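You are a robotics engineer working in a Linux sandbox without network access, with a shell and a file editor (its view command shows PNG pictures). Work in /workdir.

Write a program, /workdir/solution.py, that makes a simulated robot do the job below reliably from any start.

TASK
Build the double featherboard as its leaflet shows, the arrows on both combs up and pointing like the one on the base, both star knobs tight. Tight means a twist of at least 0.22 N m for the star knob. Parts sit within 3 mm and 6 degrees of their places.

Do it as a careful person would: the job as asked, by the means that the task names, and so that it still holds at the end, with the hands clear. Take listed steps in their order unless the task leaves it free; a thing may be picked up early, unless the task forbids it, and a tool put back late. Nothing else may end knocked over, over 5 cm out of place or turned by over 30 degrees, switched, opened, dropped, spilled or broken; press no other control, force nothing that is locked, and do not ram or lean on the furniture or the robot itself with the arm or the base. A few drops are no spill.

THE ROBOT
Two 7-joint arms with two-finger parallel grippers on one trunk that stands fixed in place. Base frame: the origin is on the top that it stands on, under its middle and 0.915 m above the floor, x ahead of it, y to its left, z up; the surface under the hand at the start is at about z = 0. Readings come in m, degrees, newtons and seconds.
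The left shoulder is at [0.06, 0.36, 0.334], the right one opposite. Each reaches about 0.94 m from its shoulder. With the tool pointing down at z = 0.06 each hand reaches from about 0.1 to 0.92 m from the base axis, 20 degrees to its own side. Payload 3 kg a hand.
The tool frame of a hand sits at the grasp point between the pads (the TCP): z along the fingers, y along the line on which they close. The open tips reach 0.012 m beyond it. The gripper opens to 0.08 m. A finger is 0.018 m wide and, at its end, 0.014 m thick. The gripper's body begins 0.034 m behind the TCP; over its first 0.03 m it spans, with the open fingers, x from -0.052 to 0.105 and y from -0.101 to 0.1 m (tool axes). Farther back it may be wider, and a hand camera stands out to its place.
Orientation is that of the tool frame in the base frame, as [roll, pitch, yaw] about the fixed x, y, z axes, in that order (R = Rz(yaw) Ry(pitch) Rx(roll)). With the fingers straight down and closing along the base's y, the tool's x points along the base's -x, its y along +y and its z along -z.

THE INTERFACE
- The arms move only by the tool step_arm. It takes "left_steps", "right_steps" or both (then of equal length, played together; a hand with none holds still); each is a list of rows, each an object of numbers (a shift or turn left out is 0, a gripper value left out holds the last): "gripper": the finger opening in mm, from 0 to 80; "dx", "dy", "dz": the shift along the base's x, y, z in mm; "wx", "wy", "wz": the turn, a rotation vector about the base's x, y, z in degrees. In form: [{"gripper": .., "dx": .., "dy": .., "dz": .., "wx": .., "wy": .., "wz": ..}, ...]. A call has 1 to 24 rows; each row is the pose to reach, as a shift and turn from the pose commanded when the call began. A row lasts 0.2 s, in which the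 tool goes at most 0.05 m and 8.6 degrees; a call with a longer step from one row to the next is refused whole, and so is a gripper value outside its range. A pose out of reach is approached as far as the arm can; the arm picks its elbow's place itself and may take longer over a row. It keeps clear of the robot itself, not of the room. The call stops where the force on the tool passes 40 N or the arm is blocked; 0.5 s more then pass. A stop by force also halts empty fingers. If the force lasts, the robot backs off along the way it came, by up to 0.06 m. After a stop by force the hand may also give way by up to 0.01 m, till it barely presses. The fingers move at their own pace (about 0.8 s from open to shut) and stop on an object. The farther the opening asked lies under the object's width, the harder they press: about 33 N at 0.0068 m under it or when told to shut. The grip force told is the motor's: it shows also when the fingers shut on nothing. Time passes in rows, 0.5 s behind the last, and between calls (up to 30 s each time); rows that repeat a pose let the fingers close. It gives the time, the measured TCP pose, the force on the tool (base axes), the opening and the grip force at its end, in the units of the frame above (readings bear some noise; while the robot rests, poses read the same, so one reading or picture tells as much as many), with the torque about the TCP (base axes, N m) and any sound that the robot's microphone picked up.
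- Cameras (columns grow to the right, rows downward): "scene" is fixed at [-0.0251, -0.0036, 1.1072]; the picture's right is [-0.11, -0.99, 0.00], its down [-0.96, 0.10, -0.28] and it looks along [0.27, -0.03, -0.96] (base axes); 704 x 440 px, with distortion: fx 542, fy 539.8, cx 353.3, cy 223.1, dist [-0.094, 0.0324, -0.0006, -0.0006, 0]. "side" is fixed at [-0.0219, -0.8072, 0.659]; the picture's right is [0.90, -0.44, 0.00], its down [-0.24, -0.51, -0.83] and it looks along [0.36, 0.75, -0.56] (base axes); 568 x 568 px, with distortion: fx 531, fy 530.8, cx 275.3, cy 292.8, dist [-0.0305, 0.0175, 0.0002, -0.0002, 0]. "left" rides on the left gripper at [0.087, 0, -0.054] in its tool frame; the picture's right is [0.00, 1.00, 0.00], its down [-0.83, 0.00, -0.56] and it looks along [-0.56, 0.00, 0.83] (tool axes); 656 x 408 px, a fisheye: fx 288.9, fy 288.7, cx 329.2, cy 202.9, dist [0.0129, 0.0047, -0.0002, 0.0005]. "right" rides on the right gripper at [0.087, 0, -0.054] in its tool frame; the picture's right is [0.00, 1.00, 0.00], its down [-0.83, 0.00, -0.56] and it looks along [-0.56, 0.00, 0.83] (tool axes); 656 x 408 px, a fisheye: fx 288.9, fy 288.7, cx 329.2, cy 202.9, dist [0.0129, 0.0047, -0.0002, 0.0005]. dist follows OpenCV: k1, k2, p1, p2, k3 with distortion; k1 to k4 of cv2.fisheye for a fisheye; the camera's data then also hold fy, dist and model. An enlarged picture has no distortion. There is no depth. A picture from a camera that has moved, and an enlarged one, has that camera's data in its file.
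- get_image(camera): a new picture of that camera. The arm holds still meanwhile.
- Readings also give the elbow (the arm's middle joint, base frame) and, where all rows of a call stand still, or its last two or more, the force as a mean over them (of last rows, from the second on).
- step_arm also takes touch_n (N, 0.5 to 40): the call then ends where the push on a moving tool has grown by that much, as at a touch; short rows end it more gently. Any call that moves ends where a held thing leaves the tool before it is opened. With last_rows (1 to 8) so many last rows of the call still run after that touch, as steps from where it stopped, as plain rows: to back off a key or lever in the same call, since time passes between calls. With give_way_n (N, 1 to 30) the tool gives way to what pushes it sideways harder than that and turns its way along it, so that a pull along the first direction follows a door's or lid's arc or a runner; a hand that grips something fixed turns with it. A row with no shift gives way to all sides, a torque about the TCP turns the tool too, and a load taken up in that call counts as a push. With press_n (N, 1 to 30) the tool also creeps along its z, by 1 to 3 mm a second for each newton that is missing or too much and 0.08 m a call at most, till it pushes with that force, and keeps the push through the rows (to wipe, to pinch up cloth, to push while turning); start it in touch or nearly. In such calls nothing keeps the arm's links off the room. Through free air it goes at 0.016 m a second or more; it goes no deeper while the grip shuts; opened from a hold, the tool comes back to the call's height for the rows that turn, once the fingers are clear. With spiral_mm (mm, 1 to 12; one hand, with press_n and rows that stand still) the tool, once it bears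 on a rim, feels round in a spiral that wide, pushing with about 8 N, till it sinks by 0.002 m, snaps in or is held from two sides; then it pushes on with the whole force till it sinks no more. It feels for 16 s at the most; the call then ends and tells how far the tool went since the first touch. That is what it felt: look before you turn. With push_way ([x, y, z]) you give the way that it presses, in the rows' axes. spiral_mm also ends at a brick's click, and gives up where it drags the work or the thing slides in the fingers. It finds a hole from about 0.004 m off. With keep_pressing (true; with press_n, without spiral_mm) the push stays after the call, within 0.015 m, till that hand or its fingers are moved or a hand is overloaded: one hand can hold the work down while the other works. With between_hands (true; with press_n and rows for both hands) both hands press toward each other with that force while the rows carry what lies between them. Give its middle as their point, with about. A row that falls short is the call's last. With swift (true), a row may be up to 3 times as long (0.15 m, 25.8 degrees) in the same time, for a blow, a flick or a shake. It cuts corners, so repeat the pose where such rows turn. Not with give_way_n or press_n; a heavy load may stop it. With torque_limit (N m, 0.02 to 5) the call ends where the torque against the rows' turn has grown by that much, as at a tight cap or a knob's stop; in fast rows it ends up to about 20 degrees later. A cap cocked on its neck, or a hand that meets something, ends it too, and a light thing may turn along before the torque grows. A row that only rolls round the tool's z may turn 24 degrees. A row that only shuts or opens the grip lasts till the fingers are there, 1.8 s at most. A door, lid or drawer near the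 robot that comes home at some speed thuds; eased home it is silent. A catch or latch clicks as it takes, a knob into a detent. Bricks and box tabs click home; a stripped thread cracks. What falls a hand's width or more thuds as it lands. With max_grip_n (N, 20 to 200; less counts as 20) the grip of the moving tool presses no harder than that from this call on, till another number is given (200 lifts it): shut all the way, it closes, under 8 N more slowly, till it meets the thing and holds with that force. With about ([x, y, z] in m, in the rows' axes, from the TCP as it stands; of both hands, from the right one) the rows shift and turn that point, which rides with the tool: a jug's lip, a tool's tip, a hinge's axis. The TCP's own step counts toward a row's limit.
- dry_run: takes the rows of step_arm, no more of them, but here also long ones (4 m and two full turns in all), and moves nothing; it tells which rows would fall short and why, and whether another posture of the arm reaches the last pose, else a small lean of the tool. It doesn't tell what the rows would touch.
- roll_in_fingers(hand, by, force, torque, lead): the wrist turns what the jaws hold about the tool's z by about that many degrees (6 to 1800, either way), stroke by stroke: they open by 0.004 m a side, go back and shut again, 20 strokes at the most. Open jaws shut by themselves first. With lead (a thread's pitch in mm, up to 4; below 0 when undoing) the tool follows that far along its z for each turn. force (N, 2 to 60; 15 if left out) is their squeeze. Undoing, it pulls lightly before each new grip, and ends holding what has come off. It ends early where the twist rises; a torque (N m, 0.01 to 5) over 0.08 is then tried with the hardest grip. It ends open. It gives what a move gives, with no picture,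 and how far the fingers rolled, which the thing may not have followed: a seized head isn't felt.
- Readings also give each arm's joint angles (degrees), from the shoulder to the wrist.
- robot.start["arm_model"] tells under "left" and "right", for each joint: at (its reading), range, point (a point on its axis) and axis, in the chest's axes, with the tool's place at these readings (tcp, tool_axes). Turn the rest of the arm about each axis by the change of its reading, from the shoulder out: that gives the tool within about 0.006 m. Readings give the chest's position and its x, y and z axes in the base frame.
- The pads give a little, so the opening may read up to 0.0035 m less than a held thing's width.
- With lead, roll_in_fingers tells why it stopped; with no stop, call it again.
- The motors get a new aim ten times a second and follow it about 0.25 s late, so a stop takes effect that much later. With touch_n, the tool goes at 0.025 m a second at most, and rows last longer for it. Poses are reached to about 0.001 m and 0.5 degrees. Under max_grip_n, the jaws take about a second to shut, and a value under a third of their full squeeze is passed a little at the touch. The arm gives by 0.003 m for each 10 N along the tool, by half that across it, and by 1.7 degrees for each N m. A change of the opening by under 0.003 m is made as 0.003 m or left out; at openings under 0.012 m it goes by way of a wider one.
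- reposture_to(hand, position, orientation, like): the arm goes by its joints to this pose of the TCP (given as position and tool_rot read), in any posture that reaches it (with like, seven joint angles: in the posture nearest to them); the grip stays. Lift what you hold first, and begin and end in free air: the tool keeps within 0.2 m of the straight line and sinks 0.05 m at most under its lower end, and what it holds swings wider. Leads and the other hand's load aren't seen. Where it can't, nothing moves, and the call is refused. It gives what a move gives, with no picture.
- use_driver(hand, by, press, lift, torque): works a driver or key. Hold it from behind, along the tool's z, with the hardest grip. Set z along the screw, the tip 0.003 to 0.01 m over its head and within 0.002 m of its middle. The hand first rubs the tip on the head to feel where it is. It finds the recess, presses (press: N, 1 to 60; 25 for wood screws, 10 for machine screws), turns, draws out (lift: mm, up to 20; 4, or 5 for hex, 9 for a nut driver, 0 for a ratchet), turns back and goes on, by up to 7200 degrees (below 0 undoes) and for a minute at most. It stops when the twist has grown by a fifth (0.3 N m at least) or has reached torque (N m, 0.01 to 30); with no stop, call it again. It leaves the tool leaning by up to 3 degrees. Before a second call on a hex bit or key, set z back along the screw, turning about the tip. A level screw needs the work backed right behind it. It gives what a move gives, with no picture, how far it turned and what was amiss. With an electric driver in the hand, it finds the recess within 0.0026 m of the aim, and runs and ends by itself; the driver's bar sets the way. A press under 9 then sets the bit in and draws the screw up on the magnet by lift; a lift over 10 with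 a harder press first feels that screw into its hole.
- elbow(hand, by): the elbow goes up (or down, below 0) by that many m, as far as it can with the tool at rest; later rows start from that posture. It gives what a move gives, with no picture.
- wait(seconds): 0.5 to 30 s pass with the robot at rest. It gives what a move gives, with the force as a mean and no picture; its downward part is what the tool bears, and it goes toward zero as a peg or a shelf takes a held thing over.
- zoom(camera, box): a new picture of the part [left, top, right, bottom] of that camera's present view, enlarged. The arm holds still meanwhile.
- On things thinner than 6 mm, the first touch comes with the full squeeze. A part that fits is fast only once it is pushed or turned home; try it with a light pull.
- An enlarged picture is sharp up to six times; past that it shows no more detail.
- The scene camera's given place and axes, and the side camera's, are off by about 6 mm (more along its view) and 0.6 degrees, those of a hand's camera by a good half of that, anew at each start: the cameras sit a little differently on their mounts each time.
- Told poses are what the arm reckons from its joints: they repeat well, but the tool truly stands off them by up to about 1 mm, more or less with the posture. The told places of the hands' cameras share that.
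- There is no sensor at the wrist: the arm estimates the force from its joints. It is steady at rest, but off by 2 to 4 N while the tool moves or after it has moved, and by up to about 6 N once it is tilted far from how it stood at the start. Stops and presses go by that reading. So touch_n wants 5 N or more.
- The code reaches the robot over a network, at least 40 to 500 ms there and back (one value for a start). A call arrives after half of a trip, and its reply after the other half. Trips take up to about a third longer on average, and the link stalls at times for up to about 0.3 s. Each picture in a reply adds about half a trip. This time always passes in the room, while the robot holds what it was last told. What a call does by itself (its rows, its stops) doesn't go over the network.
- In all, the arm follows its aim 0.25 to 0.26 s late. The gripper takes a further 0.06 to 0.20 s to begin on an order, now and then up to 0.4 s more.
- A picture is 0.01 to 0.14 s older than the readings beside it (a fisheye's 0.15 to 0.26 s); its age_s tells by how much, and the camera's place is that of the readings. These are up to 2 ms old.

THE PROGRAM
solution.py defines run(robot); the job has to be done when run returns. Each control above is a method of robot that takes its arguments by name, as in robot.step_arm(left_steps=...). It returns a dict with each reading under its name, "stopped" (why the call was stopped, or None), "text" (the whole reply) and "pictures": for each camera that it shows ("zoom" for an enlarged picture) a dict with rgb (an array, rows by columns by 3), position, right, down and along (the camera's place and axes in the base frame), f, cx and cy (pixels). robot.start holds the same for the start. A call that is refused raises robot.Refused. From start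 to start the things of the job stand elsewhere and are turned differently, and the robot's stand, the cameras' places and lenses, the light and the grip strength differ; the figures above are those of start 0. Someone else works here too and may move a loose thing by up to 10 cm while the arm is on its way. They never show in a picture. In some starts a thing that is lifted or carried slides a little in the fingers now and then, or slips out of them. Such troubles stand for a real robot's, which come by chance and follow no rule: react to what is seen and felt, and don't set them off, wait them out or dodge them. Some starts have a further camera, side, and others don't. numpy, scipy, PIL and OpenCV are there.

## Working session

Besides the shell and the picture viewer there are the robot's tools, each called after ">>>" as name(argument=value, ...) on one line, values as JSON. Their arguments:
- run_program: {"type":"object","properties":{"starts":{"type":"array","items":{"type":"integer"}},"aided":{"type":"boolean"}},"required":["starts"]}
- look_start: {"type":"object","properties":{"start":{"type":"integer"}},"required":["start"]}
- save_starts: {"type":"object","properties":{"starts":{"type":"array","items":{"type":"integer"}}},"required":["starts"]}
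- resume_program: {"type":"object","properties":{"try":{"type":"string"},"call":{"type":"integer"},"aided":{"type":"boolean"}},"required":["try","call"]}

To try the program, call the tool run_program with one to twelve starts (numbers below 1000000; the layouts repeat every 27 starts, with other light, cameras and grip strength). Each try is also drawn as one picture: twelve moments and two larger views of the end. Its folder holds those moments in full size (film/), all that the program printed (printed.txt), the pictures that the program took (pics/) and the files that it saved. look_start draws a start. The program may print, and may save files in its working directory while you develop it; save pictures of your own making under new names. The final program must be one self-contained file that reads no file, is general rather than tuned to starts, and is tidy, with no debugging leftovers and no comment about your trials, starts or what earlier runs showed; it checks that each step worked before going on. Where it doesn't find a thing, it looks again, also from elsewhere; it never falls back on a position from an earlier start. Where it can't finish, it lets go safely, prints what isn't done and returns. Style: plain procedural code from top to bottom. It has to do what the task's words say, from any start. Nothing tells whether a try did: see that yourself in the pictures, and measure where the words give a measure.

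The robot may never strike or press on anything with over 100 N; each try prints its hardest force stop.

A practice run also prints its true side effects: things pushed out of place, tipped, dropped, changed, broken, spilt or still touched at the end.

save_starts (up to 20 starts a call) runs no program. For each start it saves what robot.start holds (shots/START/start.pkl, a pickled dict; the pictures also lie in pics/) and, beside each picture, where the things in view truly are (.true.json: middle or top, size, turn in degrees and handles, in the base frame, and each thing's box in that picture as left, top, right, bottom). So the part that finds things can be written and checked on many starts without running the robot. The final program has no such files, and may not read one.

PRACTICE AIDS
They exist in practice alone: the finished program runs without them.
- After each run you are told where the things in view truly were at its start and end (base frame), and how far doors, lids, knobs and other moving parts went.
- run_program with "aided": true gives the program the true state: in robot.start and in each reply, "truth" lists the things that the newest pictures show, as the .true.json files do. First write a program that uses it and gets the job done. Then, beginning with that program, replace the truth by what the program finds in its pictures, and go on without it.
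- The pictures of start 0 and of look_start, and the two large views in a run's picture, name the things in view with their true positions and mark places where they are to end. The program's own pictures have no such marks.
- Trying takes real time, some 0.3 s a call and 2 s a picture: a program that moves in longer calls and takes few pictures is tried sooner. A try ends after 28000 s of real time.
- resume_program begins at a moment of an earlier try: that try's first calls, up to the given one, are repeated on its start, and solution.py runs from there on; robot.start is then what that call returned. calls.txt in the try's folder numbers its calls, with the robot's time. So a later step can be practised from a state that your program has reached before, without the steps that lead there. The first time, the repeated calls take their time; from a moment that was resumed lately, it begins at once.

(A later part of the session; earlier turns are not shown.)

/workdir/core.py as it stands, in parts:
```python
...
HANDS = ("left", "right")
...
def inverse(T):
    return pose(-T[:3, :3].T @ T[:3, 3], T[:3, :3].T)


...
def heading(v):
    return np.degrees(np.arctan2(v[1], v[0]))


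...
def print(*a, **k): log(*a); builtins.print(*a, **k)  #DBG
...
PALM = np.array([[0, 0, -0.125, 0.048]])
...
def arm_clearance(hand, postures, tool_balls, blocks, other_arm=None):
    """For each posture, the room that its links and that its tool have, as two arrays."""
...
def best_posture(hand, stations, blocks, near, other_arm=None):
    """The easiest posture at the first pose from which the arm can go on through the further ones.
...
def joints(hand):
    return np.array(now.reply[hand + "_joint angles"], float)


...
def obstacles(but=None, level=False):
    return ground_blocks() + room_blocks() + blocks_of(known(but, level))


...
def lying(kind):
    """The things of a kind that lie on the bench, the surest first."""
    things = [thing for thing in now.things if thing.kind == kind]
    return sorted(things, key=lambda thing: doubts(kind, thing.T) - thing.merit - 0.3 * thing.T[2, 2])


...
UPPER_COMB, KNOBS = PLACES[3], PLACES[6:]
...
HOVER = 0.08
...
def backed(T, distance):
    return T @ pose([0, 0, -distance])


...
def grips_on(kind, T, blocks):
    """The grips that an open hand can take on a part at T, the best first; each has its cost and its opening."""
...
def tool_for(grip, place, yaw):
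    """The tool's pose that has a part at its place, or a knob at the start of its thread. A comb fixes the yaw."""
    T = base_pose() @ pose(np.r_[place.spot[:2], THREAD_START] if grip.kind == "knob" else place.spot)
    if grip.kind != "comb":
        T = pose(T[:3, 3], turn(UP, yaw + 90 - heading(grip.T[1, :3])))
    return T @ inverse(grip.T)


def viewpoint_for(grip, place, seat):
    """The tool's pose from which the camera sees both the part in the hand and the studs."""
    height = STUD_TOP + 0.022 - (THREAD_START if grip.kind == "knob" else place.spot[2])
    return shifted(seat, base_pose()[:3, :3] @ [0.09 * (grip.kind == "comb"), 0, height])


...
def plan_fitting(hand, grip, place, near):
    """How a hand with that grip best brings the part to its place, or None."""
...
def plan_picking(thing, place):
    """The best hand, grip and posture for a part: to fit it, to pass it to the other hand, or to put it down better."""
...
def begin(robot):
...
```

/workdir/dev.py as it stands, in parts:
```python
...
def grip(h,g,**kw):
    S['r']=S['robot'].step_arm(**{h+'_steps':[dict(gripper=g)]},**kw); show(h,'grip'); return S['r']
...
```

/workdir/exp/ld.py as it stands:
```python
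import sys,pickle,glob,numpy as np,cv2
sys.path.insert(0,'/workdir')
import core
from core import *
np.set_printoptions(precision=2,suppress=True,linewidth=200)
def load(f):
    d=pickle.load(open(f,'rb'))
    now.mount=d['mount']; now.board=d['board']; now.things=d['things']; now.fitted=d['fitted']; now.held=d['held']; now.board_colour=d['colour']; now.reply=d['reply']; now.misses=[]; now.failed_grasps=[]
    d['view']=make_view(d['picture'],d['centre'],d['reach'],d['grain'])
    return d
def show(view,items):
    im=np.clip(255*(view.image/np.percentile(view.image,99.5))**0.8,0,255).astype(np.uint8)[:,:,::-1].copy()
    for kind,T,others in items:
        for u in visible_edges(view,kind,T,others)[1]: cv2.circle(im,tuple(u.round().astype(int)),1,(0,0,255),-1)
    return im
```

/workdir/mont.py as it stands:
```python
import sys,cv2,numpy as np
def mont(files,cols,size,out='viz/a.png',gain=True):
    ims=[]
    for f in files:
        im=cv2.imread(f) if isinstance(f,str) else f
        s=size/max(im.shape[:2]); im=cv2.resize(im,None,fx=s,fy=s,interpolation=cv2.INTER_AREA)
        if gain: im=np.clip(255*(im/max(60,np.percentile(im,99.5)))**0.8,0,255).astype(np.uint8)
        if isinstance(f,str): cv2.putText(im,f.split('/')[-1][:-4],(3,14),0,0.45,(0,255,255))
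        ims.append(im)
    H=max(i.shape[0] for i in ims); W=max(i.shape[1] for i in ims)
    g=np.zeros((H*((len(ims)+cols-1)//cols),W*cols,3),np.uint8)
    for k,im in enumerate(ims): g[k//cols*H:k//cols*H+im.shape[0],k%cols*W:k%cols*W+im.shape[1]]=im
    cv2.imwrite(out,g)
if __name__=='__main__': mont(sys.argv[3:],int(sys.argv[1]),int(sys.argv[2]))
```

```bash
cd /workdir && awk '/^\[167\]/,0' runs/043_start186/log.txt | cut -c1-230 | head -90; ls runs/043_start186 | grep jpg | tail -40
```

```text
[167] base left 0.49 at [ 0.3091 -0.0001  0.0119] moved [-0.1923  0.2976  0.1968] yaw -0.1
[167] inspect left second spacer 0.56 True off [ 0.3737 -0.0549 -0.2091] tilt 0.1 yaw 0.0
[167] plan left comb plan_handover lean 10 yaw -90 cost 20 264
[177] hover left comb 0.74 then 0.74 colour True at [0.4143 0.2356 0.0258] moved [-2.3 -0.  -1. ] tilt 180
[188] grasp left comb True opening 0.0552 off [-0.4181  0.2549 -0.0887]
[197] STOP reposture_to stopped (left hand): the held thing left the tool; the commanded pose is now the measured one
At the upper comb: a comb slipped out of the left hand
[209] scan right [ 0.4151 -0.1442  0.012 ] [('knob', [206, -265, 24], 0, 0.71), ('knob', [229, -171, 24], 1, 0.72), ('base', [287, 0, 28], 0, 0.51), ('washer', [266, -237, 13], 2, 0.81), ('washer', [359, -235, 21], 1, 0.86)]
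[234] base left 0.48 at [0.31   0.0004 0.0121] moved [0.4938 0.4273 0.0992] yaw -0.1
[234] inspect left upper comb 0.07 False off [-0.   0.2  3.7] tilt 18.1 yaw 0.6
[234] comb on base [(np.float64(0.6), [326, 6, 26], 20), (np.float64(0.68), [324, 1, 34], 1), (np.float64(0.72), [324, 1, 34], 1), (np.float64(0.52), [325, 3, 31], 28), (np.float64(0.12), [324, -8, 32], 161), (np.float64(0.52), [3
[234] on top left [('base', [287, 0, 28], 0, 0.51), ('comb', [324, 1, 34], 179, 0.52)]
At the upper comb: the comb can neither be taken nor pushed clear
[244] scan left [0.3242 0.0009 0.012 ] [('knob', [206, -265, 24], 0, 0.71), ('knob', [229, -171, 24], 1, 0.72), ('washer', [266, -237, 13], 2, 0.81), ('washer', [359, -235, 21], 1, 0.86), ('base', [288, 0, 28], 0, 0.63)]
[261] base left 0.56 at [0.31   0.0004 0.0121] moved [-0.8  0.6  0.5] yaw -0.1
[261] inspect left upper comb 0.07 False off [0.1 0.3 3.7] tilt 18.2 yaw 0.6
[261] comb on base [(np.float64(0.63), [324, 2, 32], 19), (np.float64(0.78), [324, 1, 34], 1), (np.float64(0.78), [324, 1, 34], 1), (np.float64(0.14), [324, -8, 32], 161), (np.float64(0.07), [323, 4, 38], 175), (np.float64(0.14), 
[261] on top left [('base', [287, 0, 28], 0, 0.63)]
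[270] scan left [0.3341 0.1901 0.012 ] [('knob', [206, -265, 24], 0, 0.71), ('knob', [229, -171, 24], 1, 0.72), ('washer', [266, -237, 13], 2, 0.81), ('washer', [359, -235, 21], 1, 0.86), ('base', [289, 2, 28], 0, 0.53)]
[302] scan right [ 0.3337 -0.2499  0.012 ] [('base', [289, 2, 28], 0, 0.53), ('knob', [206, -264, 24], 1, 0.7), ('washer', [359, -236, 21], 0, 0.79), ('washer', [269, -235, 21], 0, 0.94), ('knob', [229, -170, 24], 1, 0.71)]
[323] scan right [ 0.1589  0.0002 -0.    ] [('knob', [206, -264, 24], 1, 0.7), ('washer', [359, -236, 21], 0, 0.79), ('washer', [269, -235, 21], 0, 0.94), ('base', [286, 0, 28], 0, 0.51), ('knob', [228, -170, 24], 0, 0.5)]
[339] base right 0.64 at [ 0.3094 -0.0005  0.0117] moved [ 0.0132 -0.1502 -0.2508] yaw 0.0
[339] inspect right upper comb 0.08 False off [-0.7  0.8  0.8] tilt 3.1 yaw -0.2
[339] comb on base [(np.float64(0.27), [325, 0, 56], 11), (np.float64(0.05), [223, 2, 74], 92), (np.float64(0.05), [216, 41, 42], 88), (np.float64(0.52), [323, 0, 35], 0), (np.float64(0.44), [323, 0, 36], 3), (np.float64(0.11), [3
[339] on top right [('base', [286, 0, 28], 0, 0.51)]
[348] scan right [ 0.3085 -0.4999 -0.    ] [('knob', [206, -264, 24], 1, 0.7), ('washer', [359, -236, 21], 0, 0.79), ('washer', [269, -235, 21], 0, 0.94), ('base', [286, 0, 28], 0, 0.51), ('knob', [228, -170, 24], 0, 0.5)]
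[361] scan left [ 0.3593  0.45   -0.    ] [('knob', [206, -264, 24], 1, 0.7), ('washer', [359, -236, 21], 0, 0.79), ('washer', [269, -235, 21], 0, 0.94), ('base', [286, 0, 28], 0, 0.51), ('knob', [228, -170, 24], 0, 0.5)]
[386] scan right [0.3389 0.     0.012 ] [('knob', [206, -264, 24], 1, 0.7), ('washer', [359, -236, 21], 0, 0.79), ('washer', [269, -235, 21], 0, 0.94), ('knob', [228, -170, 24], 0, 0.5), ('base', [287, 0, 28], 0, 0.58)]
[411] base right 0.62 at [ 0.3105 -0.0006  0.0119] moved [ 0.434  -0.1576  0.2608] yaw -0.1
[411] inspect right upper comb 0.14 False off [ 0.4 -0.2  2.9] tilt 13.9 yaw -0.4
[411] comb on base [(np.float64(0.23), [220, -42, 58], 69), (np.float64(0.12), [231, -57, 76], 71), (np.float64(0.17), [226, -38, 68], 109), (np.float64(0.14), [229, -44, 57], 110), (np.float64(0.12), [208, 22, 38], 110), (np.floa
[411] on top right [('base', [288, -1, 28], 0, 0.58)]
[423] scan right [ 0.3387 -0.28    0.012 ] [('base', [288, -1, 28], 0, 0.58), ('knob', [207, -265, 24], 1, 0.64), ('washer', [360, -236, 21], 2, 0.65), ('washer', [270, -236, 21], 2, 0.89), ('knob', [229, -171, 24], 0, 0.58)]
[467] scan left [0.3391 0.28   0.012 ] [('base', [288, -1, 28], 0, 0.58), ('knob', [207, -265, 24], 1, 0.64), ('washer', [360, -236, 21], 2, 0.65), ('washer', [270, -236, 21], 2, 0.89), ('knob', [229, -171, 24], 0, 0.58)]
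[517] scan left [0.3389 0.     0.012 ] [('knob', [207, -265, 24], 1, 0.64), ('washer', [360, -236, 21], 2, 0.65), ('washer', [270, -236, 21], 2, 0.89), ('knob', [229, -171, 24], 0, 0.58), ('base', [287, 1, 28], 0, 0.63)]
[537] base left 0.59 at [0.3099 0.0011 0.0117] moved [ 0.0263  0.3477 -0.6454] yaw 0.1
[537] inspect left upper comb 0.12 False off [1.  0.2 3.8] tilt 17.9 yaw -0.5
[537] comb on base [(np.float64(0.16), [208, -26, 27], 118), (np.float64(0.19), [223, 12, 64], 70), (np.float64(0.21), [204, -15, 33], 69), (np.float64(0.14), [227, 53, 73], 108), (np.float64(0.2), [223, 45, 64], 110), (np.float64
[537] on top left [('base', [287, 1, 28], 0, 0.63)]
[550] scan right [ 0.3387 -0.28    0.012 ] [('base', [287, 1, 28], 0, 0.63), ('knob', [207, -264, 24], 0, 0.66), ('washer', [360, -235, 18], 25, 0.66), ('washer', [270, -235, 21], 0, 0.93), ('knob', [229, -170, 24], 1, 0.75)]
[586] scan left [0.3391 0.28   0.012 ] [('base', [287, 1, 28], 0, 0.63), ('knob', [207, -264, 24], 0, 0.66), ('washer', [360, -235, 18], 25, 0.66), ('washer', [270, -235, 21], 0, 0.93), ('knob', [229, -170, 24], 1, 0.75)]
Stopping: no comb is to be found
[632] crept [0.3 0.5 1. ] [0.1 0.2 0.4] 41
Not done: the upper comb is not fitted, the first washer is not fitted, the second washer is not fitted, the first knob is not fitted, the second knob is not fitted, the first knob is not tight, the second knob is not tight
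v001_43_hover.jpg
v002_59_base.jpg
v003_59_held.jpg
v004_75_base.jpg
v005_75_held.jpg
v006_81_base.jpg
v007_81_inspect.jpg
v008_87_hover.jpg
v009_105_base.jpg
v010_105_held.jpg
v011_123_base.jpg
v012_123_inspect.jpg
v013_133_hover.jpg
v014_150_base.jpg
v015_150_held.jpg
v016_167_base.jpg
v017_167_inspect.jpg
v018_177_hover.jpg
v019_234_base.jpg
v020_234_inspect.jpg
v021_234_inspect.jpg
v022_261_base.jpg
v023_261_inspect.jpg
v024_261_inspect.jpg
v025_339_base.jpg
v026_339_inspect.jpg
v027_339_inspect.jpg
v028_411_base.jpg
v029_411_inspect.jpg
v030_411_inspect.jpg
v031_537_base.jpg
v032_537_inspect.jpg
v033_537_inspect.jpg
```

```bash
cd /workdir/exp && export OMP_NUM_THREADS=1 OPENBLAS_NUM_THREADS=1 && cat > q3.py <<'EOF'
from ld import *
import pickle,time
st=pickle.load(open("/workdir/shots/"+sorted(__import__("os").listdir("/workdir/shots"))[0]+"/start.pkl","rb"))
class R: start=st
begin(R)
d=load('/workdir/runs/043_start182/v052_650_hover.pkl')
thing=lying('knob')[0]; place=KNOBS[1]
p=plan_picking(thing,place)
print(p.hand,p.sequel.__name__,p.cost,p.grip.T)
s=plan_fitting(p.hand,p.grip,place,p.posture)
print(s)
if s:
  blocks=obstacles(level=True)
  seat=tool_for(p.grip,place,s.yaw); vp=viewpoint_for(p.grip,place,seat)
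  print(seat,vp,arm_clearance(p.hand,s.posture,PALM,blocks))
for g in grips_on('knob',thing.T,obstacles(but=thing))[:10]:
  at=thing.T@inverse(g.T)
  print(round(g.cost),round(heading(at[:3,1])-90),[(best_posture(h,[backed(at,HOVER),at],obstacles(but=thing),joints(h)) or [None])[0] for h in HANDS])
EOF
python3 q3.py
```

```text
left plan_fitting 181.30550807267716 [[ 1.   -0.   -0.01  0.  ]
 [ 0.   -1.   -0.    0.  ]
 [-0.01  0.   -1.    0.02]
 [ 0.    0.    0.    1.  ]]
namespace(cost=np.float64(202.23762263194232), posture=array([  97.8 ,   11.86,  -56.47,  144.58, -160.63,  -29.8 , -155.  ]), yaw=0, drop=np.int64(0))
[[-1.    0.    0.01  0.26]
 [ 0.    1.   -0.    0.15]
 [-0.01 -0.   -1.    0.11]
 [ 0.    0.    0.    1.  ]] [[-1.    0.    0.01  0.26]
 [ 0.    1.   -0.    0.15]
 [-0.01 -0.   -1.    0.13]
 [ 0.    0.    0.    1.  ]] (array([0.1]), array([0.12]))
0 15 [np.float64(59.41776853307957), None]
0 -165 [np.float64(50.41575400061633), None]
0 75 [np.float64(85.22373727606295), None]
0 -105 [np.float64(-20.93211455926516), None]
0 -225 [np.float64(57.019836916042195), None]
0 -45 [np.float64(49.39172582698886), None]
20 15 [np.float64(70.68675622240329), np.float64(148.09591553870283)]
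20 15 [np.float64(55.08964842270988), np.float64(103.8584254957987)]
20 -165 [np.float64(52.41370671689137), np.float64(111.64999766902442)]
20 -165 [np.float64(54.9800561952583), np.float64(146.29999198645055)]
```

View /workdir/runs/043_start186/film.png

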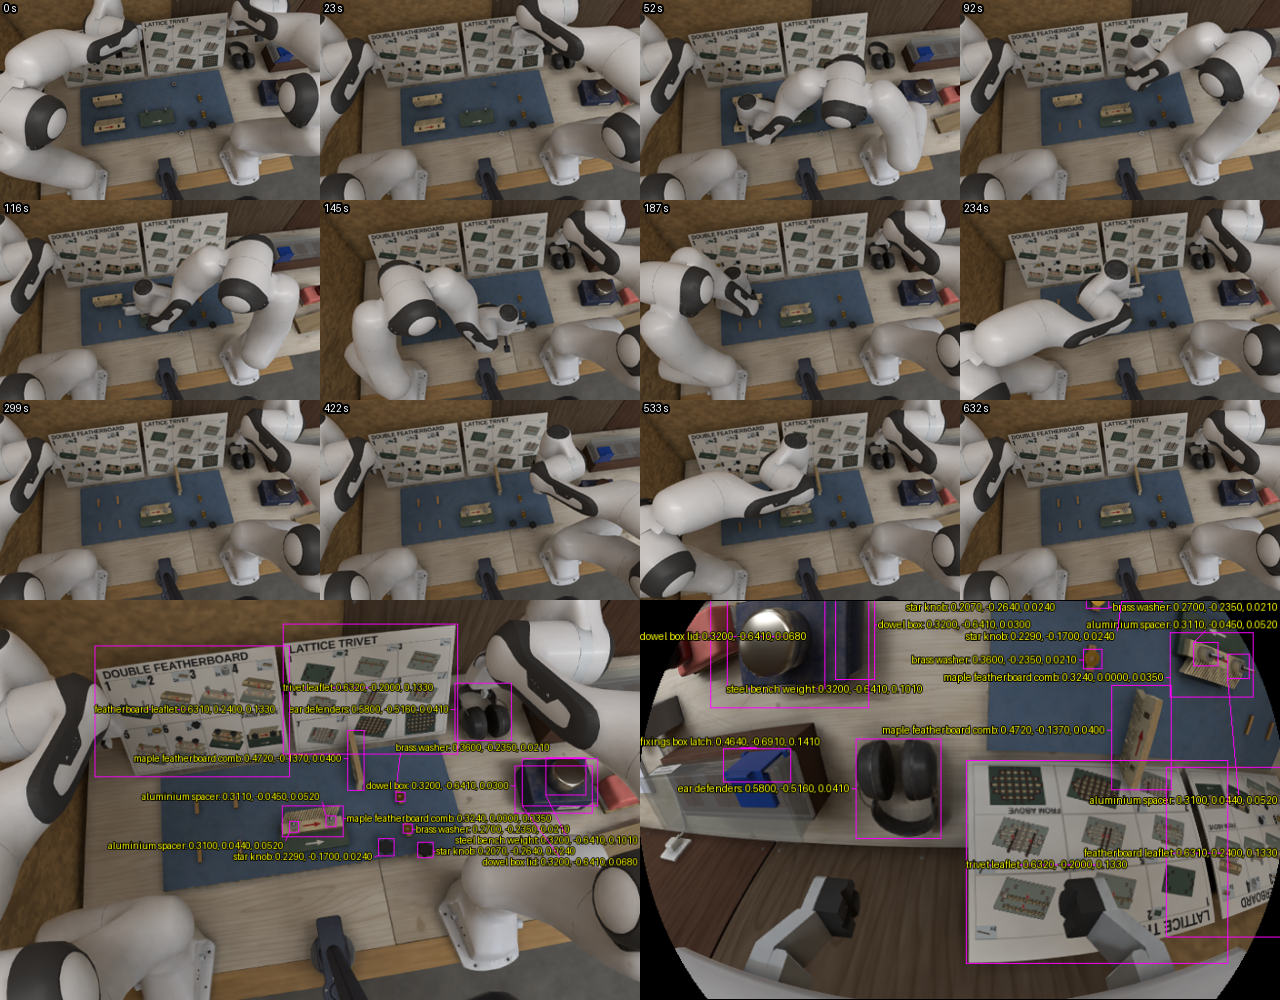

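```bash
cd /workdir && cat src/g_find.py
```

```text
# ---------------------------------------------------------------- finding things

LARGE, SMALL, RINGS = ("comb", "base"), ("washer", "knob", "spacer"), ("washer", "spacer")
COUNT = {"base": 1, "comb": 2, "spacer": 2, "washer": 2, "knob": 2}

# How well a picture has to bear out a part's edges for the part to be taken as seen, and to leave no doubt.
FAIR = {"base": 0.2, "comb": 0.4, "spacer": 0.33, "washer": 0.4, "knob": 0.27}
SURE = 0.55


def add_thing(kind, T, merit):
    now.things.append(Record(kind=kind, T=T, merit=merit))
    return now.things[-1]


def forget(thing):
    now.things = [kept for kept in now.things if kept is not thing]


def doubts(kind, T):
    """How often a part that was taken to lie there could not be picked up."""
    return sum(apart(middle_of(kind, T), spot) < 0.012 for spot in now.misses)


def lying(kind):
    """The things of a kind that lie on the bench, the surest first."""
    things = [thing for thing in now.things if thing.kind == kind]
    return sorted(things, key=lambda thing: doubts(kind, thing.T) - thing.merit - 0.3 * thing.T[2, 2])


def missing(kind):
    parts = [*now.things, *now.fitted.values(), *filter(None, now.held.values())]
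    return COUNT[kind] - sum(part.kind == kind for part in parts)


def find_board(pictures):
    """The kit board's pose: the rectangle of its size that covers most blue and least wood."""
    grain = 0.004
    xs, ys = np.arange(-0.1, 0.8, grain), np.arange(-0.8, 0.8, grain)
    grid = np.stack(np.broadcast_arrays(xs[:, None], ys[None], BOARD_TOP), -1)
    votes = np.zeros(grid.shape[:2], np.float32)
    for picture in pictures:
        uv = pixels(picture, grid)
        colour = sample(cv2.GaussianBlur(picture["rgb"].astype(np.float32), (0, 0), 1), uv) + 4
        shown = in_picture(picture, uv) & (colour.sum(-1) > 70)
        if shown.sum() > 500:
            blueness = np.log(colour[..., 2] / colour[..., 0])
            wood, bluest = np.percentile(blueness[shown], [35, 97])
            blueness = (blueness - wood) / max(bluest - wood, 0.4)
            votes += shown * (1.0 * (blueness > 0.65) - 0.3 * (blueness < 0.2))
    options = []
    for yaw in range(-20, 21, 2):
        stencil = np.zeros((221, 221), np.float32)
        corners = (rectangle(-1, 1, -1, 1) * BOARD_SIZE[:2] / 2 / grain) @ turn(UP, yaw)[:2, :2].T + 110
        cv2.fillConvexPoly(stencil, corners[:, ::-1].round().astype(np.int32), 1)
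        _, best, _, (column, row) = cv2.minMaxLoc(cv2.filter2D(votes, -1, stencil, borderType=cv2.BORDER_CONSTANT))
        options.append((best, pose([xs[row], ys[column], 0], turn(UP, yaw))))
    best, T = best_of(options)
    return T if best > 0.25 * BOARD_SIZE[:2].prod() / grain ** 2 else None


def measure_board(overview):
    """Fits the kit board's outline to the rim of the blue in a view. Returns the board's colour there."""
    colour = np.median(overview.image[silhouette(overview, "board", now.board, -0.02) & overview.valid], 0) + 4
    red, _, blue = np.moveaxis(np.log((overview.image + 4) / colour), -1, 0)
    is_blue = cv2.GaussianBlur(100 * (blue - red > -0.22).astype(np.float32), (0, 0), 1)
    rim = Record(**dict(vars(overview), image=np.dstack([is_blue] * 3), noise=1.0))
    now.board = refine(rim, "board", now.board, [20, 20, 0.1, 0.05, 0.05, 2], searches=(16, 12, 8, 6, 4, 3, 2))
    return colour


def lying_ways(kind):
    """The ways in which a part may lie, as axes: the common ones, and all with those propped on an edge.

    The table gives the tilt, the step in which it is turned round, and the spin about its own axis.
    """
    common, propped = {
        "base": ([(0, 4, 0)], []),
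        "comb": ([(0, 4, 0), (180, 4, 0)], [(tilt, 4, 0) for tilt in (-90, -20, 20, 160, 200)]),
        "spacer": ([(0, 360, 0), (90, 15, 0)], [(30, 30, 0), (60, 30, 0)]),
        "washer": ([(0, 360, 0)], [(25, 45, 0)]),
        "knob": ([(tilt, 360, spin) for tilt in (0, 180) for spin in (0, 15, 30, 45)]
                 + [(47, 15, 0), (52, 15, 30), (90, 15, 30)],
                 [(tilt, 30, spin) for tilt in (25, 70, 115, 155) for spin in (0, 30)])}[kind]
    return [[turn(UP, yaw) @ turn([0, 1, 0], tilt) @ turn(UP, spin)
             for tilt, step, spin in ways for yaw in range(0, 360, step)] for ways in (common, common + propped)]


WAYS = {kind: lying_ways(kind) for kind in LARGE + SMALL}


def lay(kind, axes, spot=(0, 0, 0)):
    """The pose of a part that lies with these axes over a spot, its lowest point at the height of that."""
    form = SHAPES[kind]
    middle = axes @ form.middle
    return pose(spot - np.r_[middle[:2], (form.edges[:, :3] @ axes[2]).min()], axes)


def surfaces(spot, way, reach, things):
    """What is met on coming down that way through a spot or within reach of it, as frames with z off the surface."""
    points = spot + np.c_[np.vstack([[0, 0], circle(reach, 8)]), np.zeros(9)]
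    heights, frames = np.full(len(points), -9.0), [None] * len(points)
    for T, half in bearers(things):
        k = np.abs(T[2, :3]).argmax()
        normal = T[:3, k] * np.sign(T[2, k])
        face = T[:3, 3] + half[k] * normal
        hits = points + ((face - points) @ normal)[:, None] * way / (way @ normal)
        for i in np.flatnonzero((distance_to_blocks(hits, [(T, half)]) < 0.001) & (hits[:, 2] > heights)):
            heights[i], frames[i] = hits[i, 2], pose(hits[0], swing(UP, normal))
    return list({round(frame[2, 3], 3): frame for frame in frames if frame is not None}.values())


def silhouette(view, kind, T, grow):
    """The pixels that a part covers, with a margin of that many metres."""
    points, mask = SHAPES[kind].edges[:, :3], np.zeros(view.valid.shape, np.uint8)
    uv = np.clip(view_pixels(view, apply(T, points)), -9999, 9999).round().astype(np.int32)
    studs = [np.hypot(points[:, 0], points[:, 1] - y) < 0.005 for y in (-STUD_Y, STUD_Y)]
    for piece in [points[:, 2] < PLATE + 0.001, *studs] if kind == "base" else [slice(None)]:
        outline = cv2.convexHull(uv[piece])
        cv2.fillConvexPoly(mask, outline, 1)
        cv2.polylines(mask, [outline], True, int(grow > 0), max(1, int(2 * abs(grow) / view.grain)))
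    return mask > 0


def blank_out(view, things):
    """Takes these things, the room and the robot out of what is searched in a view."""
    across = np.linspace(0, 2 * view.half, 80)
    points = on_plane(view, np.stack(np.meshgrid(across, across), -1).reshape(-1, 2), BOARD_TOP * UP)
    columns = [block(SHOULDER[hand] * [1, 1, 0.5], [0.13, 0.13, 0.36]) for hand in HANDS]
    hidden = behind_blocks(points, view.T[:3, 3], room_blocks() + columns + view.picture["hiders"], 0.002)
    view.free &= ~cv2.resize(hidden.reshape(80, 80).astype(np.uint8), view.valid.shape).astype(bool)
    for thing in things:
        view.free &= ~silhouette(view, thing.kind, thing.T, 0.003)
    view.soft = view.soft * view.free[..., None]


def shows_arrow(view, T, others):
    """Whether the base's white arrow stands out from its plate just where it should, as far as it is in sight."""
    rim, inward = apply(T, BASE_ARROW[:, :3]), 0.0014 * np.cross(UP, BASE_ARROW[:, 3:6]) @ T[:3, :3].T
    shown = in_view(view, view_pixels(view, rim)) & uncovered(view, rim, "base", T, others + riders("base", T))
    inside, outside = sample(view.image, view_pixels(view, np.array([rim + inward, rim - inward])))[:, shown, 0]
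    return shown.sum() > 8 and np.mean(inside > 1.3 * outside) > 0.6


def has_its_colour(view, kind, T, others):
    """The base has its arrow. Beside the board, a washer is yellow, a knob dark grey, a spacer light with shades."""
    if kind == "base":
        return shows_arrow(view, T, others)
    inside = silhouette(view, kind, T, -0.002) & view.valid
    if kind == "comb" or not inside.any():
        return inside.any()
    red, green, blue = np.log((view.image[inside] + 4) / now.board_colour[view.picture["camera"]]).T
    is_yellow, is_green = np.median(red - blue) > 0.9, np.median(green - (red + blue) / 2) > 0.06
    dark, middling, light = np.percentile(green, [3, 50, 97])
    return {"washer": is_yellow, "knob": not is_yellow and not is_green and middling < 0.15,
            "spacer": not is_yellow and light > 0.15 and light - dark > 0.22}[kind]


def is_at_rest(kind, T, others):
    """Whether a part at that pose touches what is under it, without reaching into it."""
    points = apply(T, SHAPES[kind].edges[::3, :3])
    return kind in LARGE or abs(distance_to_blocks(points, bearers(others)).min()) < 0.0045


def busy_spots(view):
    """Pixels round which edges run in all directions, as on a small thing; the busiest first."""
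    width, strength = 0.01 / view.grain, np.linalg.norm(view.soft, axis=-1)
    busy = (cv2.GaussianBlur(strength ** 2, (0, 0), width)
            - np.linalg.norm(cv2.GaussianBlur(view.soft * strength[..., None], (0, 0), width), axis=-1))
    rows, columns = np.nonzero((busy == ndimage.maximum_filter(busy, int(3 * width))) & (busy > 0.02) & view.free)
    return np.c_[columns, rows][np.argsort(-busy[rows, columns])]


def spots_on_combs(view):
    """Pixels all over the combs, whose feathers keep a small thing on top from standing out."""
    grid = list(itertools.product((0, 0.028), np.linspace(-0.06, 0.06, 5), [COMB]))
    uv = view_pixels(view, np.reshape([apply(thing.T, grid) for thing in known() if thing.kind == "comb"], (-1, 3)))
    return uv[in_view(view, uv)].astype(int)


def best_fit(view, kind, guesses, within, slack, others, count, by_colour, unmoved=()):
    """Slides the guesses over the view; fits the best few and the unmoved ones. Returns the best support and pose."""
    matches = best_first(slide_match(view, kind, T, within, others) for T in guesses)
    matches = list(itertools.islice((T for _, T in matches if is_at_rest(kind, T, others)), count)) or guesses[:1]
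    fits = [refine(view, kind, T, slack, others=others) for T in [*matches, *unmoved]]
    likely = [is_at_rest(kind, T, others) and (not by_colour or has_its_colour(view, kind, T, others)) for T in fits]
    return best_of((support(view, kind, T, others) * is_likely, T) for T, is_likely in zip(fits, likely))


def identify(view, kind, uv, within, others, ways, earlier=()):
    """The best support and pose for a small part near that pixel that lies in one of these ways, or as earlier."""
    spot, guesses = on_plane(view, uv, 0.02 * UP), list(earlier)
    for ground, axes in itertools.product(surfaces(spot, unit(view.T[:3, 3] - spot), 0.018, others), ways):
        T = ground @ lay(kind, axes)
        guesses.append(shifted(T, on_plane(view, uv, middle_of(kind, T), ground[:3, 2]) - middle_of(kind, T)))
    return best_fit(view, kind, guesses, within, [8, 8, 1.5, 6, 6, 12], others, 4, by_colour=not earlier)


def is_taken(spot):
    """Whether a small part that is known, or a stud, fills that spot."""
    studs = [apply(base.T, [0, y, 0]) for base in lying("base") for y in (-STUD_Y, STUD_Y)]
    return (any(apart(spot[:2], stud[:2]) < 0.012 for stud in studs)
            or any(apart(spot, middle_of(thing.kind, thing.T)) < 0.012 for thing in known() if thing.kind in SMALL))


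def find_small(view, centre, reach, thorough, on_top=False):
    """Notes the small parts in a view that are not yet known: those beside the large parts, or also on top of them."""
    blank_out(view, [thing for thing in known() if thing.kind in SMALL or not on_top])
    kinds = [kind for kind in SMALL if not on_top or missing(kind) > 0]
    for uv in [*busy_spots(view), *(spots_on_combs(view) if on_top else ())]:
        if np.abs(on_plane(view, uv, centre) - centre)[:2].max() > reach or not view.free[uv[1], uv[0]]:
            continue
        near = view.image[max(uv[1] - 40, 0):uv[1] + 40, max(uv[0] - 40, 0):uv[0] + 40, 1]
        has_dark = np.percentile(near, 8) < now.board_colour[view.picture["camera"]][1]
        fits = [(*identify(view, kind, uv, 0.025, known(), WAYS[kind][thorough]), kind)
                for kind in kinds if kind != "knob" or has_dark]
        merit, T, kind = max(fits, key=lambda fit: fit[0] - FAIR[fit[2]], default=(0, None, "knob"))
        if T is not None and merit > FAIR[kind] + 0.12 * min(doubts(kind, T), 2) and not is_taken(middle_of(kind, T)):
            share_in_sight = visible_edges(view, kind, T, known())[3]
            blank_out(view, [add_thing(kind, T, merit * share_in_sight)])
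    for kind in kinds:
        while missing(kind) < 0:
            forget(lying(kind)[-1])


def fit_large(view, kind, T, others, within=0.015):
    """The best support and pose for a comb or the base that lies about as at T."""
    heights, yaws, slack = (0, -0.008, 0.008), (0, -3, 3), [8, 8, 8, 10, 10, 5]
    if kind == "base":
        T = pose(np.r_[T[:2, 3], BOARD_TOP], upright(T[:3, :3]))
        heights, yaws, slack = (0,), (0, -1.5, 1.5, -3, 3, -5, 5), [8, 8, 0.7, 0.2, 0.2, 5]
    for within in (within, 0.006):
        start = middle_of(kind, T)
        spins = [pose(start) @ pose(axes=turn(UP, yaw)) @ pose(-start) @ T for yaw in yaws]
        guesses = [shifted(spun, dz * UP) for spun in spins for dz in heights]
        merit, T = best_fit(view, kind, guesses, within, slack, others, 2, by_colour=True, unmoved=[T])
        if apart(middle_of(kind, T), start) < 0.0015:
            break
    return merit, T


def confirm_large(camera, kind, T):
    """Notes a comb or the base if an enlarged picture shows it about at T. Tells whether it does."""
    merit, T = fit_large(view_of(camera, middle_of(kind, T), 0.125), kind, T, known())
    if merit > FAIR[kind]:
        add_thing(kind, T, merit)
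    return merit > FAIR[kind]


def find_large(overview, kind, guesses, within):
    """Notes the combs or the base, as far as they are missing, by sliding these guesses over a view."""
    top_comb = [part for part in now.fitted.values() if kind == "base" and part.kind == "comb"][-1:]
    for _ in range(missing(kind) + 1):
        if missing(kind) <= 0:
            break
        blank_out(overview, known())
        match, T = best_of(slide_match(overview, kind, T, within, landmarks=top_comb) for T in guesses)
        if match < 0.22:
            break
        if not confirm_large(overview.picture["camera"], kind, T):
            blank_out(overview, [Record(kind=kind, T=T)])


def find_comb_on_base(hand, B):
    """Notes a comb that has come down on the base, which stands about at B. It may lean on it at any angle."""
    view = view_of(hand, apply(B, [0, 0, 0.03]), 0.15)
    overview = make_view(view.picture, apply(B, [0, 0, 0.03]), 0.24, 0.0015, level=True)
    base = Record(kind="base", T=B)
    for thing in [base] + riders("base", B):
        for uv in visible_edges(overview, thing.kind, thing.T, riders("base", B) * (thing is base))[1]:
            cv2.circle(overview.soft, uv.round().astype(int).tolist(), 1, 0, -1)
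    matches = []
    for tilt, z in itertools.product(range(0, 360, 18), (0.003, 0.025)):
        guesses = [B @ lay("comb", turn(UP, yaw + half) @ turn([0, 1, 0], tilt), (0, 0, z))
                   for yaw in range(-12, 13, 4) for half in (0, 180)]
        matches.append(best_of(slide_match(overview, "comb", T, 0.09) for T in guesses))
    others = [thing for thing in known() if thing.kind != "base" and thing.T[2, 3] < 0.03]
    fits = [fit_large(view, "comb", T, others) for _, T in best_first(matches)[:6]]
    taken = [thing.T[:3, 3] for thing in known() + riders("base", B)]
    merit, T = best_of([(0, None)] + [fit for fit in fits if all(apart(fit[1][:3, 3], spot) > 0.01 for spot in taken)])
    dbg('comb on base', [(round(m, 2), (1000 * middle_of('comb', F)).round().astype(int).tolist(), round(angle(F[:3, 2], UP))) for m, F in fits])  #DBG
    if merit > FAIR["comb"]:
        add_thing("comb", T, merit)


def scan(hand, centre, reach, thorough=False):
    """Looks afresh at what lies within reach of centre, from where the hand's camera is."""
    overview = make_view(photo(hand), centre, reach + 0.1, reach / 110, level=True)
    if hand not in now.board_colour:
        now.board_colour[hand] = measure_board(overview)
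    earlier = [one for one in now.things if np.abs(middle_of(one.kind, one.T) - centre)[:2].max() < reach - 0.02]
    for thing in earlier:
        forget(thing)
    for thing in earlier:
        if thing.kind in LARGE:
            confirm_large(hand, thing.kind, thing.T)
    for kind, z in (("comb", BOARD_TOP + 0.004), ("base", BOARD_TOP)):
        find_large(overview, kind, [lay(kind, axes, (*centre[:2], z)) for axes in WAYS[kind][thorough]], reach)
    for dx, dy in rectangle(-0.5, 0.5, -0.5, 0.5) * reach:
        tile = centre + [dx, dy, 0]
        picture = close_up(hand, tile, reach / 2 + 0.035)
        find_small(make_view(picture, tile, reach / 2 + 0.04, 0.0005, level=True), tile, reach / 2 + 0.005, thorough)
    dbg('scan', hand, centre, [(t.kind, (1000 * middle_of(t.kind, t.T)).round().astype(int).tolist(), round(angle(t.T[:3, 2], UP)), round(float(t.merit), 2)) for t in now.things])  #DBG


def overlook(hands, target, distance, yaw=0, slant=0):
    """Brings the camera of one of these hands to that distance above the target. Returns the hand."""
    sight = turn([0, 1, 0], -19) @ UP
    options, blocks = [], obstacles()
    for extra in (0, 35, -35, 70, -70, 110, -110, 180):
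        for hand, lean in itertools.product(hands, (0, 14, -14)):
            axes = tool_axes(yaw + extra, slant + lean - 19)
            T = pose(target - axes @ (now.seat[hand][:3, 3] + distance * sight), axes)
            has_room = tool_clearance([T], hand_balls(WIDEST), blocks)[0] > 0.03
            found = has_room and best_posture(hand, [T], blocks, joints(hand))
            if found:
                options.append((found[0] + 6 * abs(lean) + abs(extra), hand, found[1]))
        if options and min(option[0] for option in options) < 150 + abs(extra):
            break
    if not options:
        raise Trouble(f"no camera can be brought above {target.round(2)}")
    _, hand, posture = cheapest_first(options)[0]
    park(other(hand), np.linspace(joints(hand), posture, 12))
    follow_way(hand, posture)
    set_grip(hand, WIDEST)
    return hand
```

```bash
cd /workdir && cat src/f_look.py; ls runs/043_start186/pics | head -80; sed -n 1,3p runs/043_start186/calls.txt | cut -c1-200; grep -n "get_image" runs/043_start186/calls.txt | cut -c1-100 | sed -n 18,50p
```

```text
# ---------------------------------------------------------------- taking pictures

def hand_hiders(hand):
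    """Blocks for the fingers and the gripper's body, which hide things from the cameras."""
    half, T = 500 * opening(hand), tool(hand)
    pieces = [mm_block(-30, 24, -104, 104, -100, -34)]
    for side in (-1, 1):
        for y0, y1, z0, z1 in ((-1, 15.5, -8, 13), (5, 23, -17, -6), (12, 29, -36, -15)):
            pieces.append(mm_block(-11, 11, *sorted((side * (half + y0), side * (half + y1))), z0, z1))
    return [(T @ place, size) for place, size in pieces]


def label(picture, camera):
    return dict(picture, camera=camera, hiders=[piece for hand in HANDS for piece in hand_hiders(hand)])


def photo(camera):
    settle()
    return label(now.robot.get_image(camera=camera)["pictures"][camera], camera)


def eye(camera):
    """The camera's pose at this moment."""
    first = now.first[camera]
    return tool(camera) @ now.seat[camera] @ now.mount[camera] if camera in HANDS else camera_pose(first)


def close_up(camera, centre, reach):
    """An enlarged picture of what lies within reach of centre."""
    settle()
    lens, target = now.first[camera], apply(inverse(eye(camera)), centre)
    across = unit(np.cross([0, 1, 0], target))
    ring = circle(reach, 12)
    uv = through_lens(lens, target + ring[:, :1] * across + ring[:, 1:] * unit(np.cross(target, across)))
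    height, width = lens["rgb"].shape[:2]
    low, high = np.maximum(uv.min(0) - 4, 0), np.minimum(uv.max(0) + 4, [width, height])
    if (high - low).min() < 12 or (high - low).max() > 400:
        return photo(camera)
    return label(now.robot.zoom(camera=camera, box=[int(v) for v in (*low, *high)])["pictures"]["zoom"], camera)


def view_of(camera, centre, reach):
    """A view of what lies within reach of centre, about as fine as the camera's enlarged picture."""
    distance = np.linalg.norm(centre - eye(camera)[:3, 3])
    return make_view(close_up(camera, centre, reach), centre, reach, max(reach / 280, distance / 800))


def calibrate(hand, picture):
    """Finds how a hand's camera sits on its mount from where it sees the open fingers. Tells whether it found them."""
    T, C = tool(hand), camera_pose(picture)
    view = make_view(dict(picture, hiders=[]), T[:3, 3], 0.08, 0.0003)
    axes = view.T[:3, :3]
    matches = [slide_match(view, "pads", shifted(T, depth * axes[:, 2]), 0.012, normal=axes[:, 2])
               for depth in np.linspace(-0.018, 0.018, 25)]
    seen = refine(view, "pads", best_of(matches)[1], [5, 5, 5, 0.3, 0.3, 0.3], axes, (4, 3, 2, 2))
    if support(view, "pads", seen) < 0.6:
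        return False
    now.mount[hand] = now.mount[hand] @ inverse(C) @ T @ inverse(seen) @ C
    return True
000_left.json
000_left.png
000_right.json
000_right.png
000_scene.json
000_scene.png
000_side.json
000_side.png
004_left.json
004_left.png
006_zoom.json
006_zoom.png
007_zoom.json
007_zoom.png
008_zoom.json
008_zoom.png
010_zoom.json
010_zoom.png
011_zoom.json
011_zoom.png
012_zoom.json
012_zoom.png
013_zoom.json
013_zoom.png
019_right.json
019_right.png
020_zoom.json
020_zoom.png
021_zoom.json
021_zoom.png
022_zoom.json
022_zoom.png
024_zoom.json
024_zoom.png
029_zoom.json
029_zoom.png
043_zoom.json
043_zoom.png
044_right.json
044_right.png
056_right.json
056_right.png
057_right.json
057_right.png
062_zoom.json
062_zoom.png
063_zoom.json
063_zoom.png
067_zoom.json
067_zoom.png
081_zoom.json
081_zoom.png
082_zoom.json
082_zoom.png
097_zoom.json
097_zoom.png
098_zoom.json
098_zoom.png
104_zoom.json
104_zoom.png
118_zoom.json
118_zoom.png
119_zoom.json
119_zoom.png
133_zoom.json
133_zoom.png
134_zoom.json
134_zoom.png
138_zoom.json
138_zoom.png
157_right.json
157_right.png
158_zoom.json
158_zoom.png
159_zoom.json
159_zoom.png
160_zoom.json
160_zoom.png
161_zoom.json
161_zoom.png
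1 2.1 s reposture_to
2 3.8 s reposture_to
3 4.9 s wait
281:281 586.1 s get_image
```

```bash
cd /workdir && ls runs/043_start186/pics | grep -v zoom | grep png | tr '\n' ' '; python3 mont.py 3 520 $(ls runs/043_start186/pics/*_right.png runs/043_start186/pics/*_left.png | awk -F/ '{split($NF,a,"_"); if (a[1]+0>=157) print}' | sort -t/ -k4 | head -12)
```

```text
000_left.png 000_right.png 000_scene.png 000_side.png 004_left.png 019_right.png 044_right.png 056_right.png 057_right.png 157_right.png 177_left.png 195_left.png 208_right.png 218_right.png 235_right.png 246_left.png 257_right.png 275_right.png 286_left.png 297_left.png 315_right.png 326_left.png 
```

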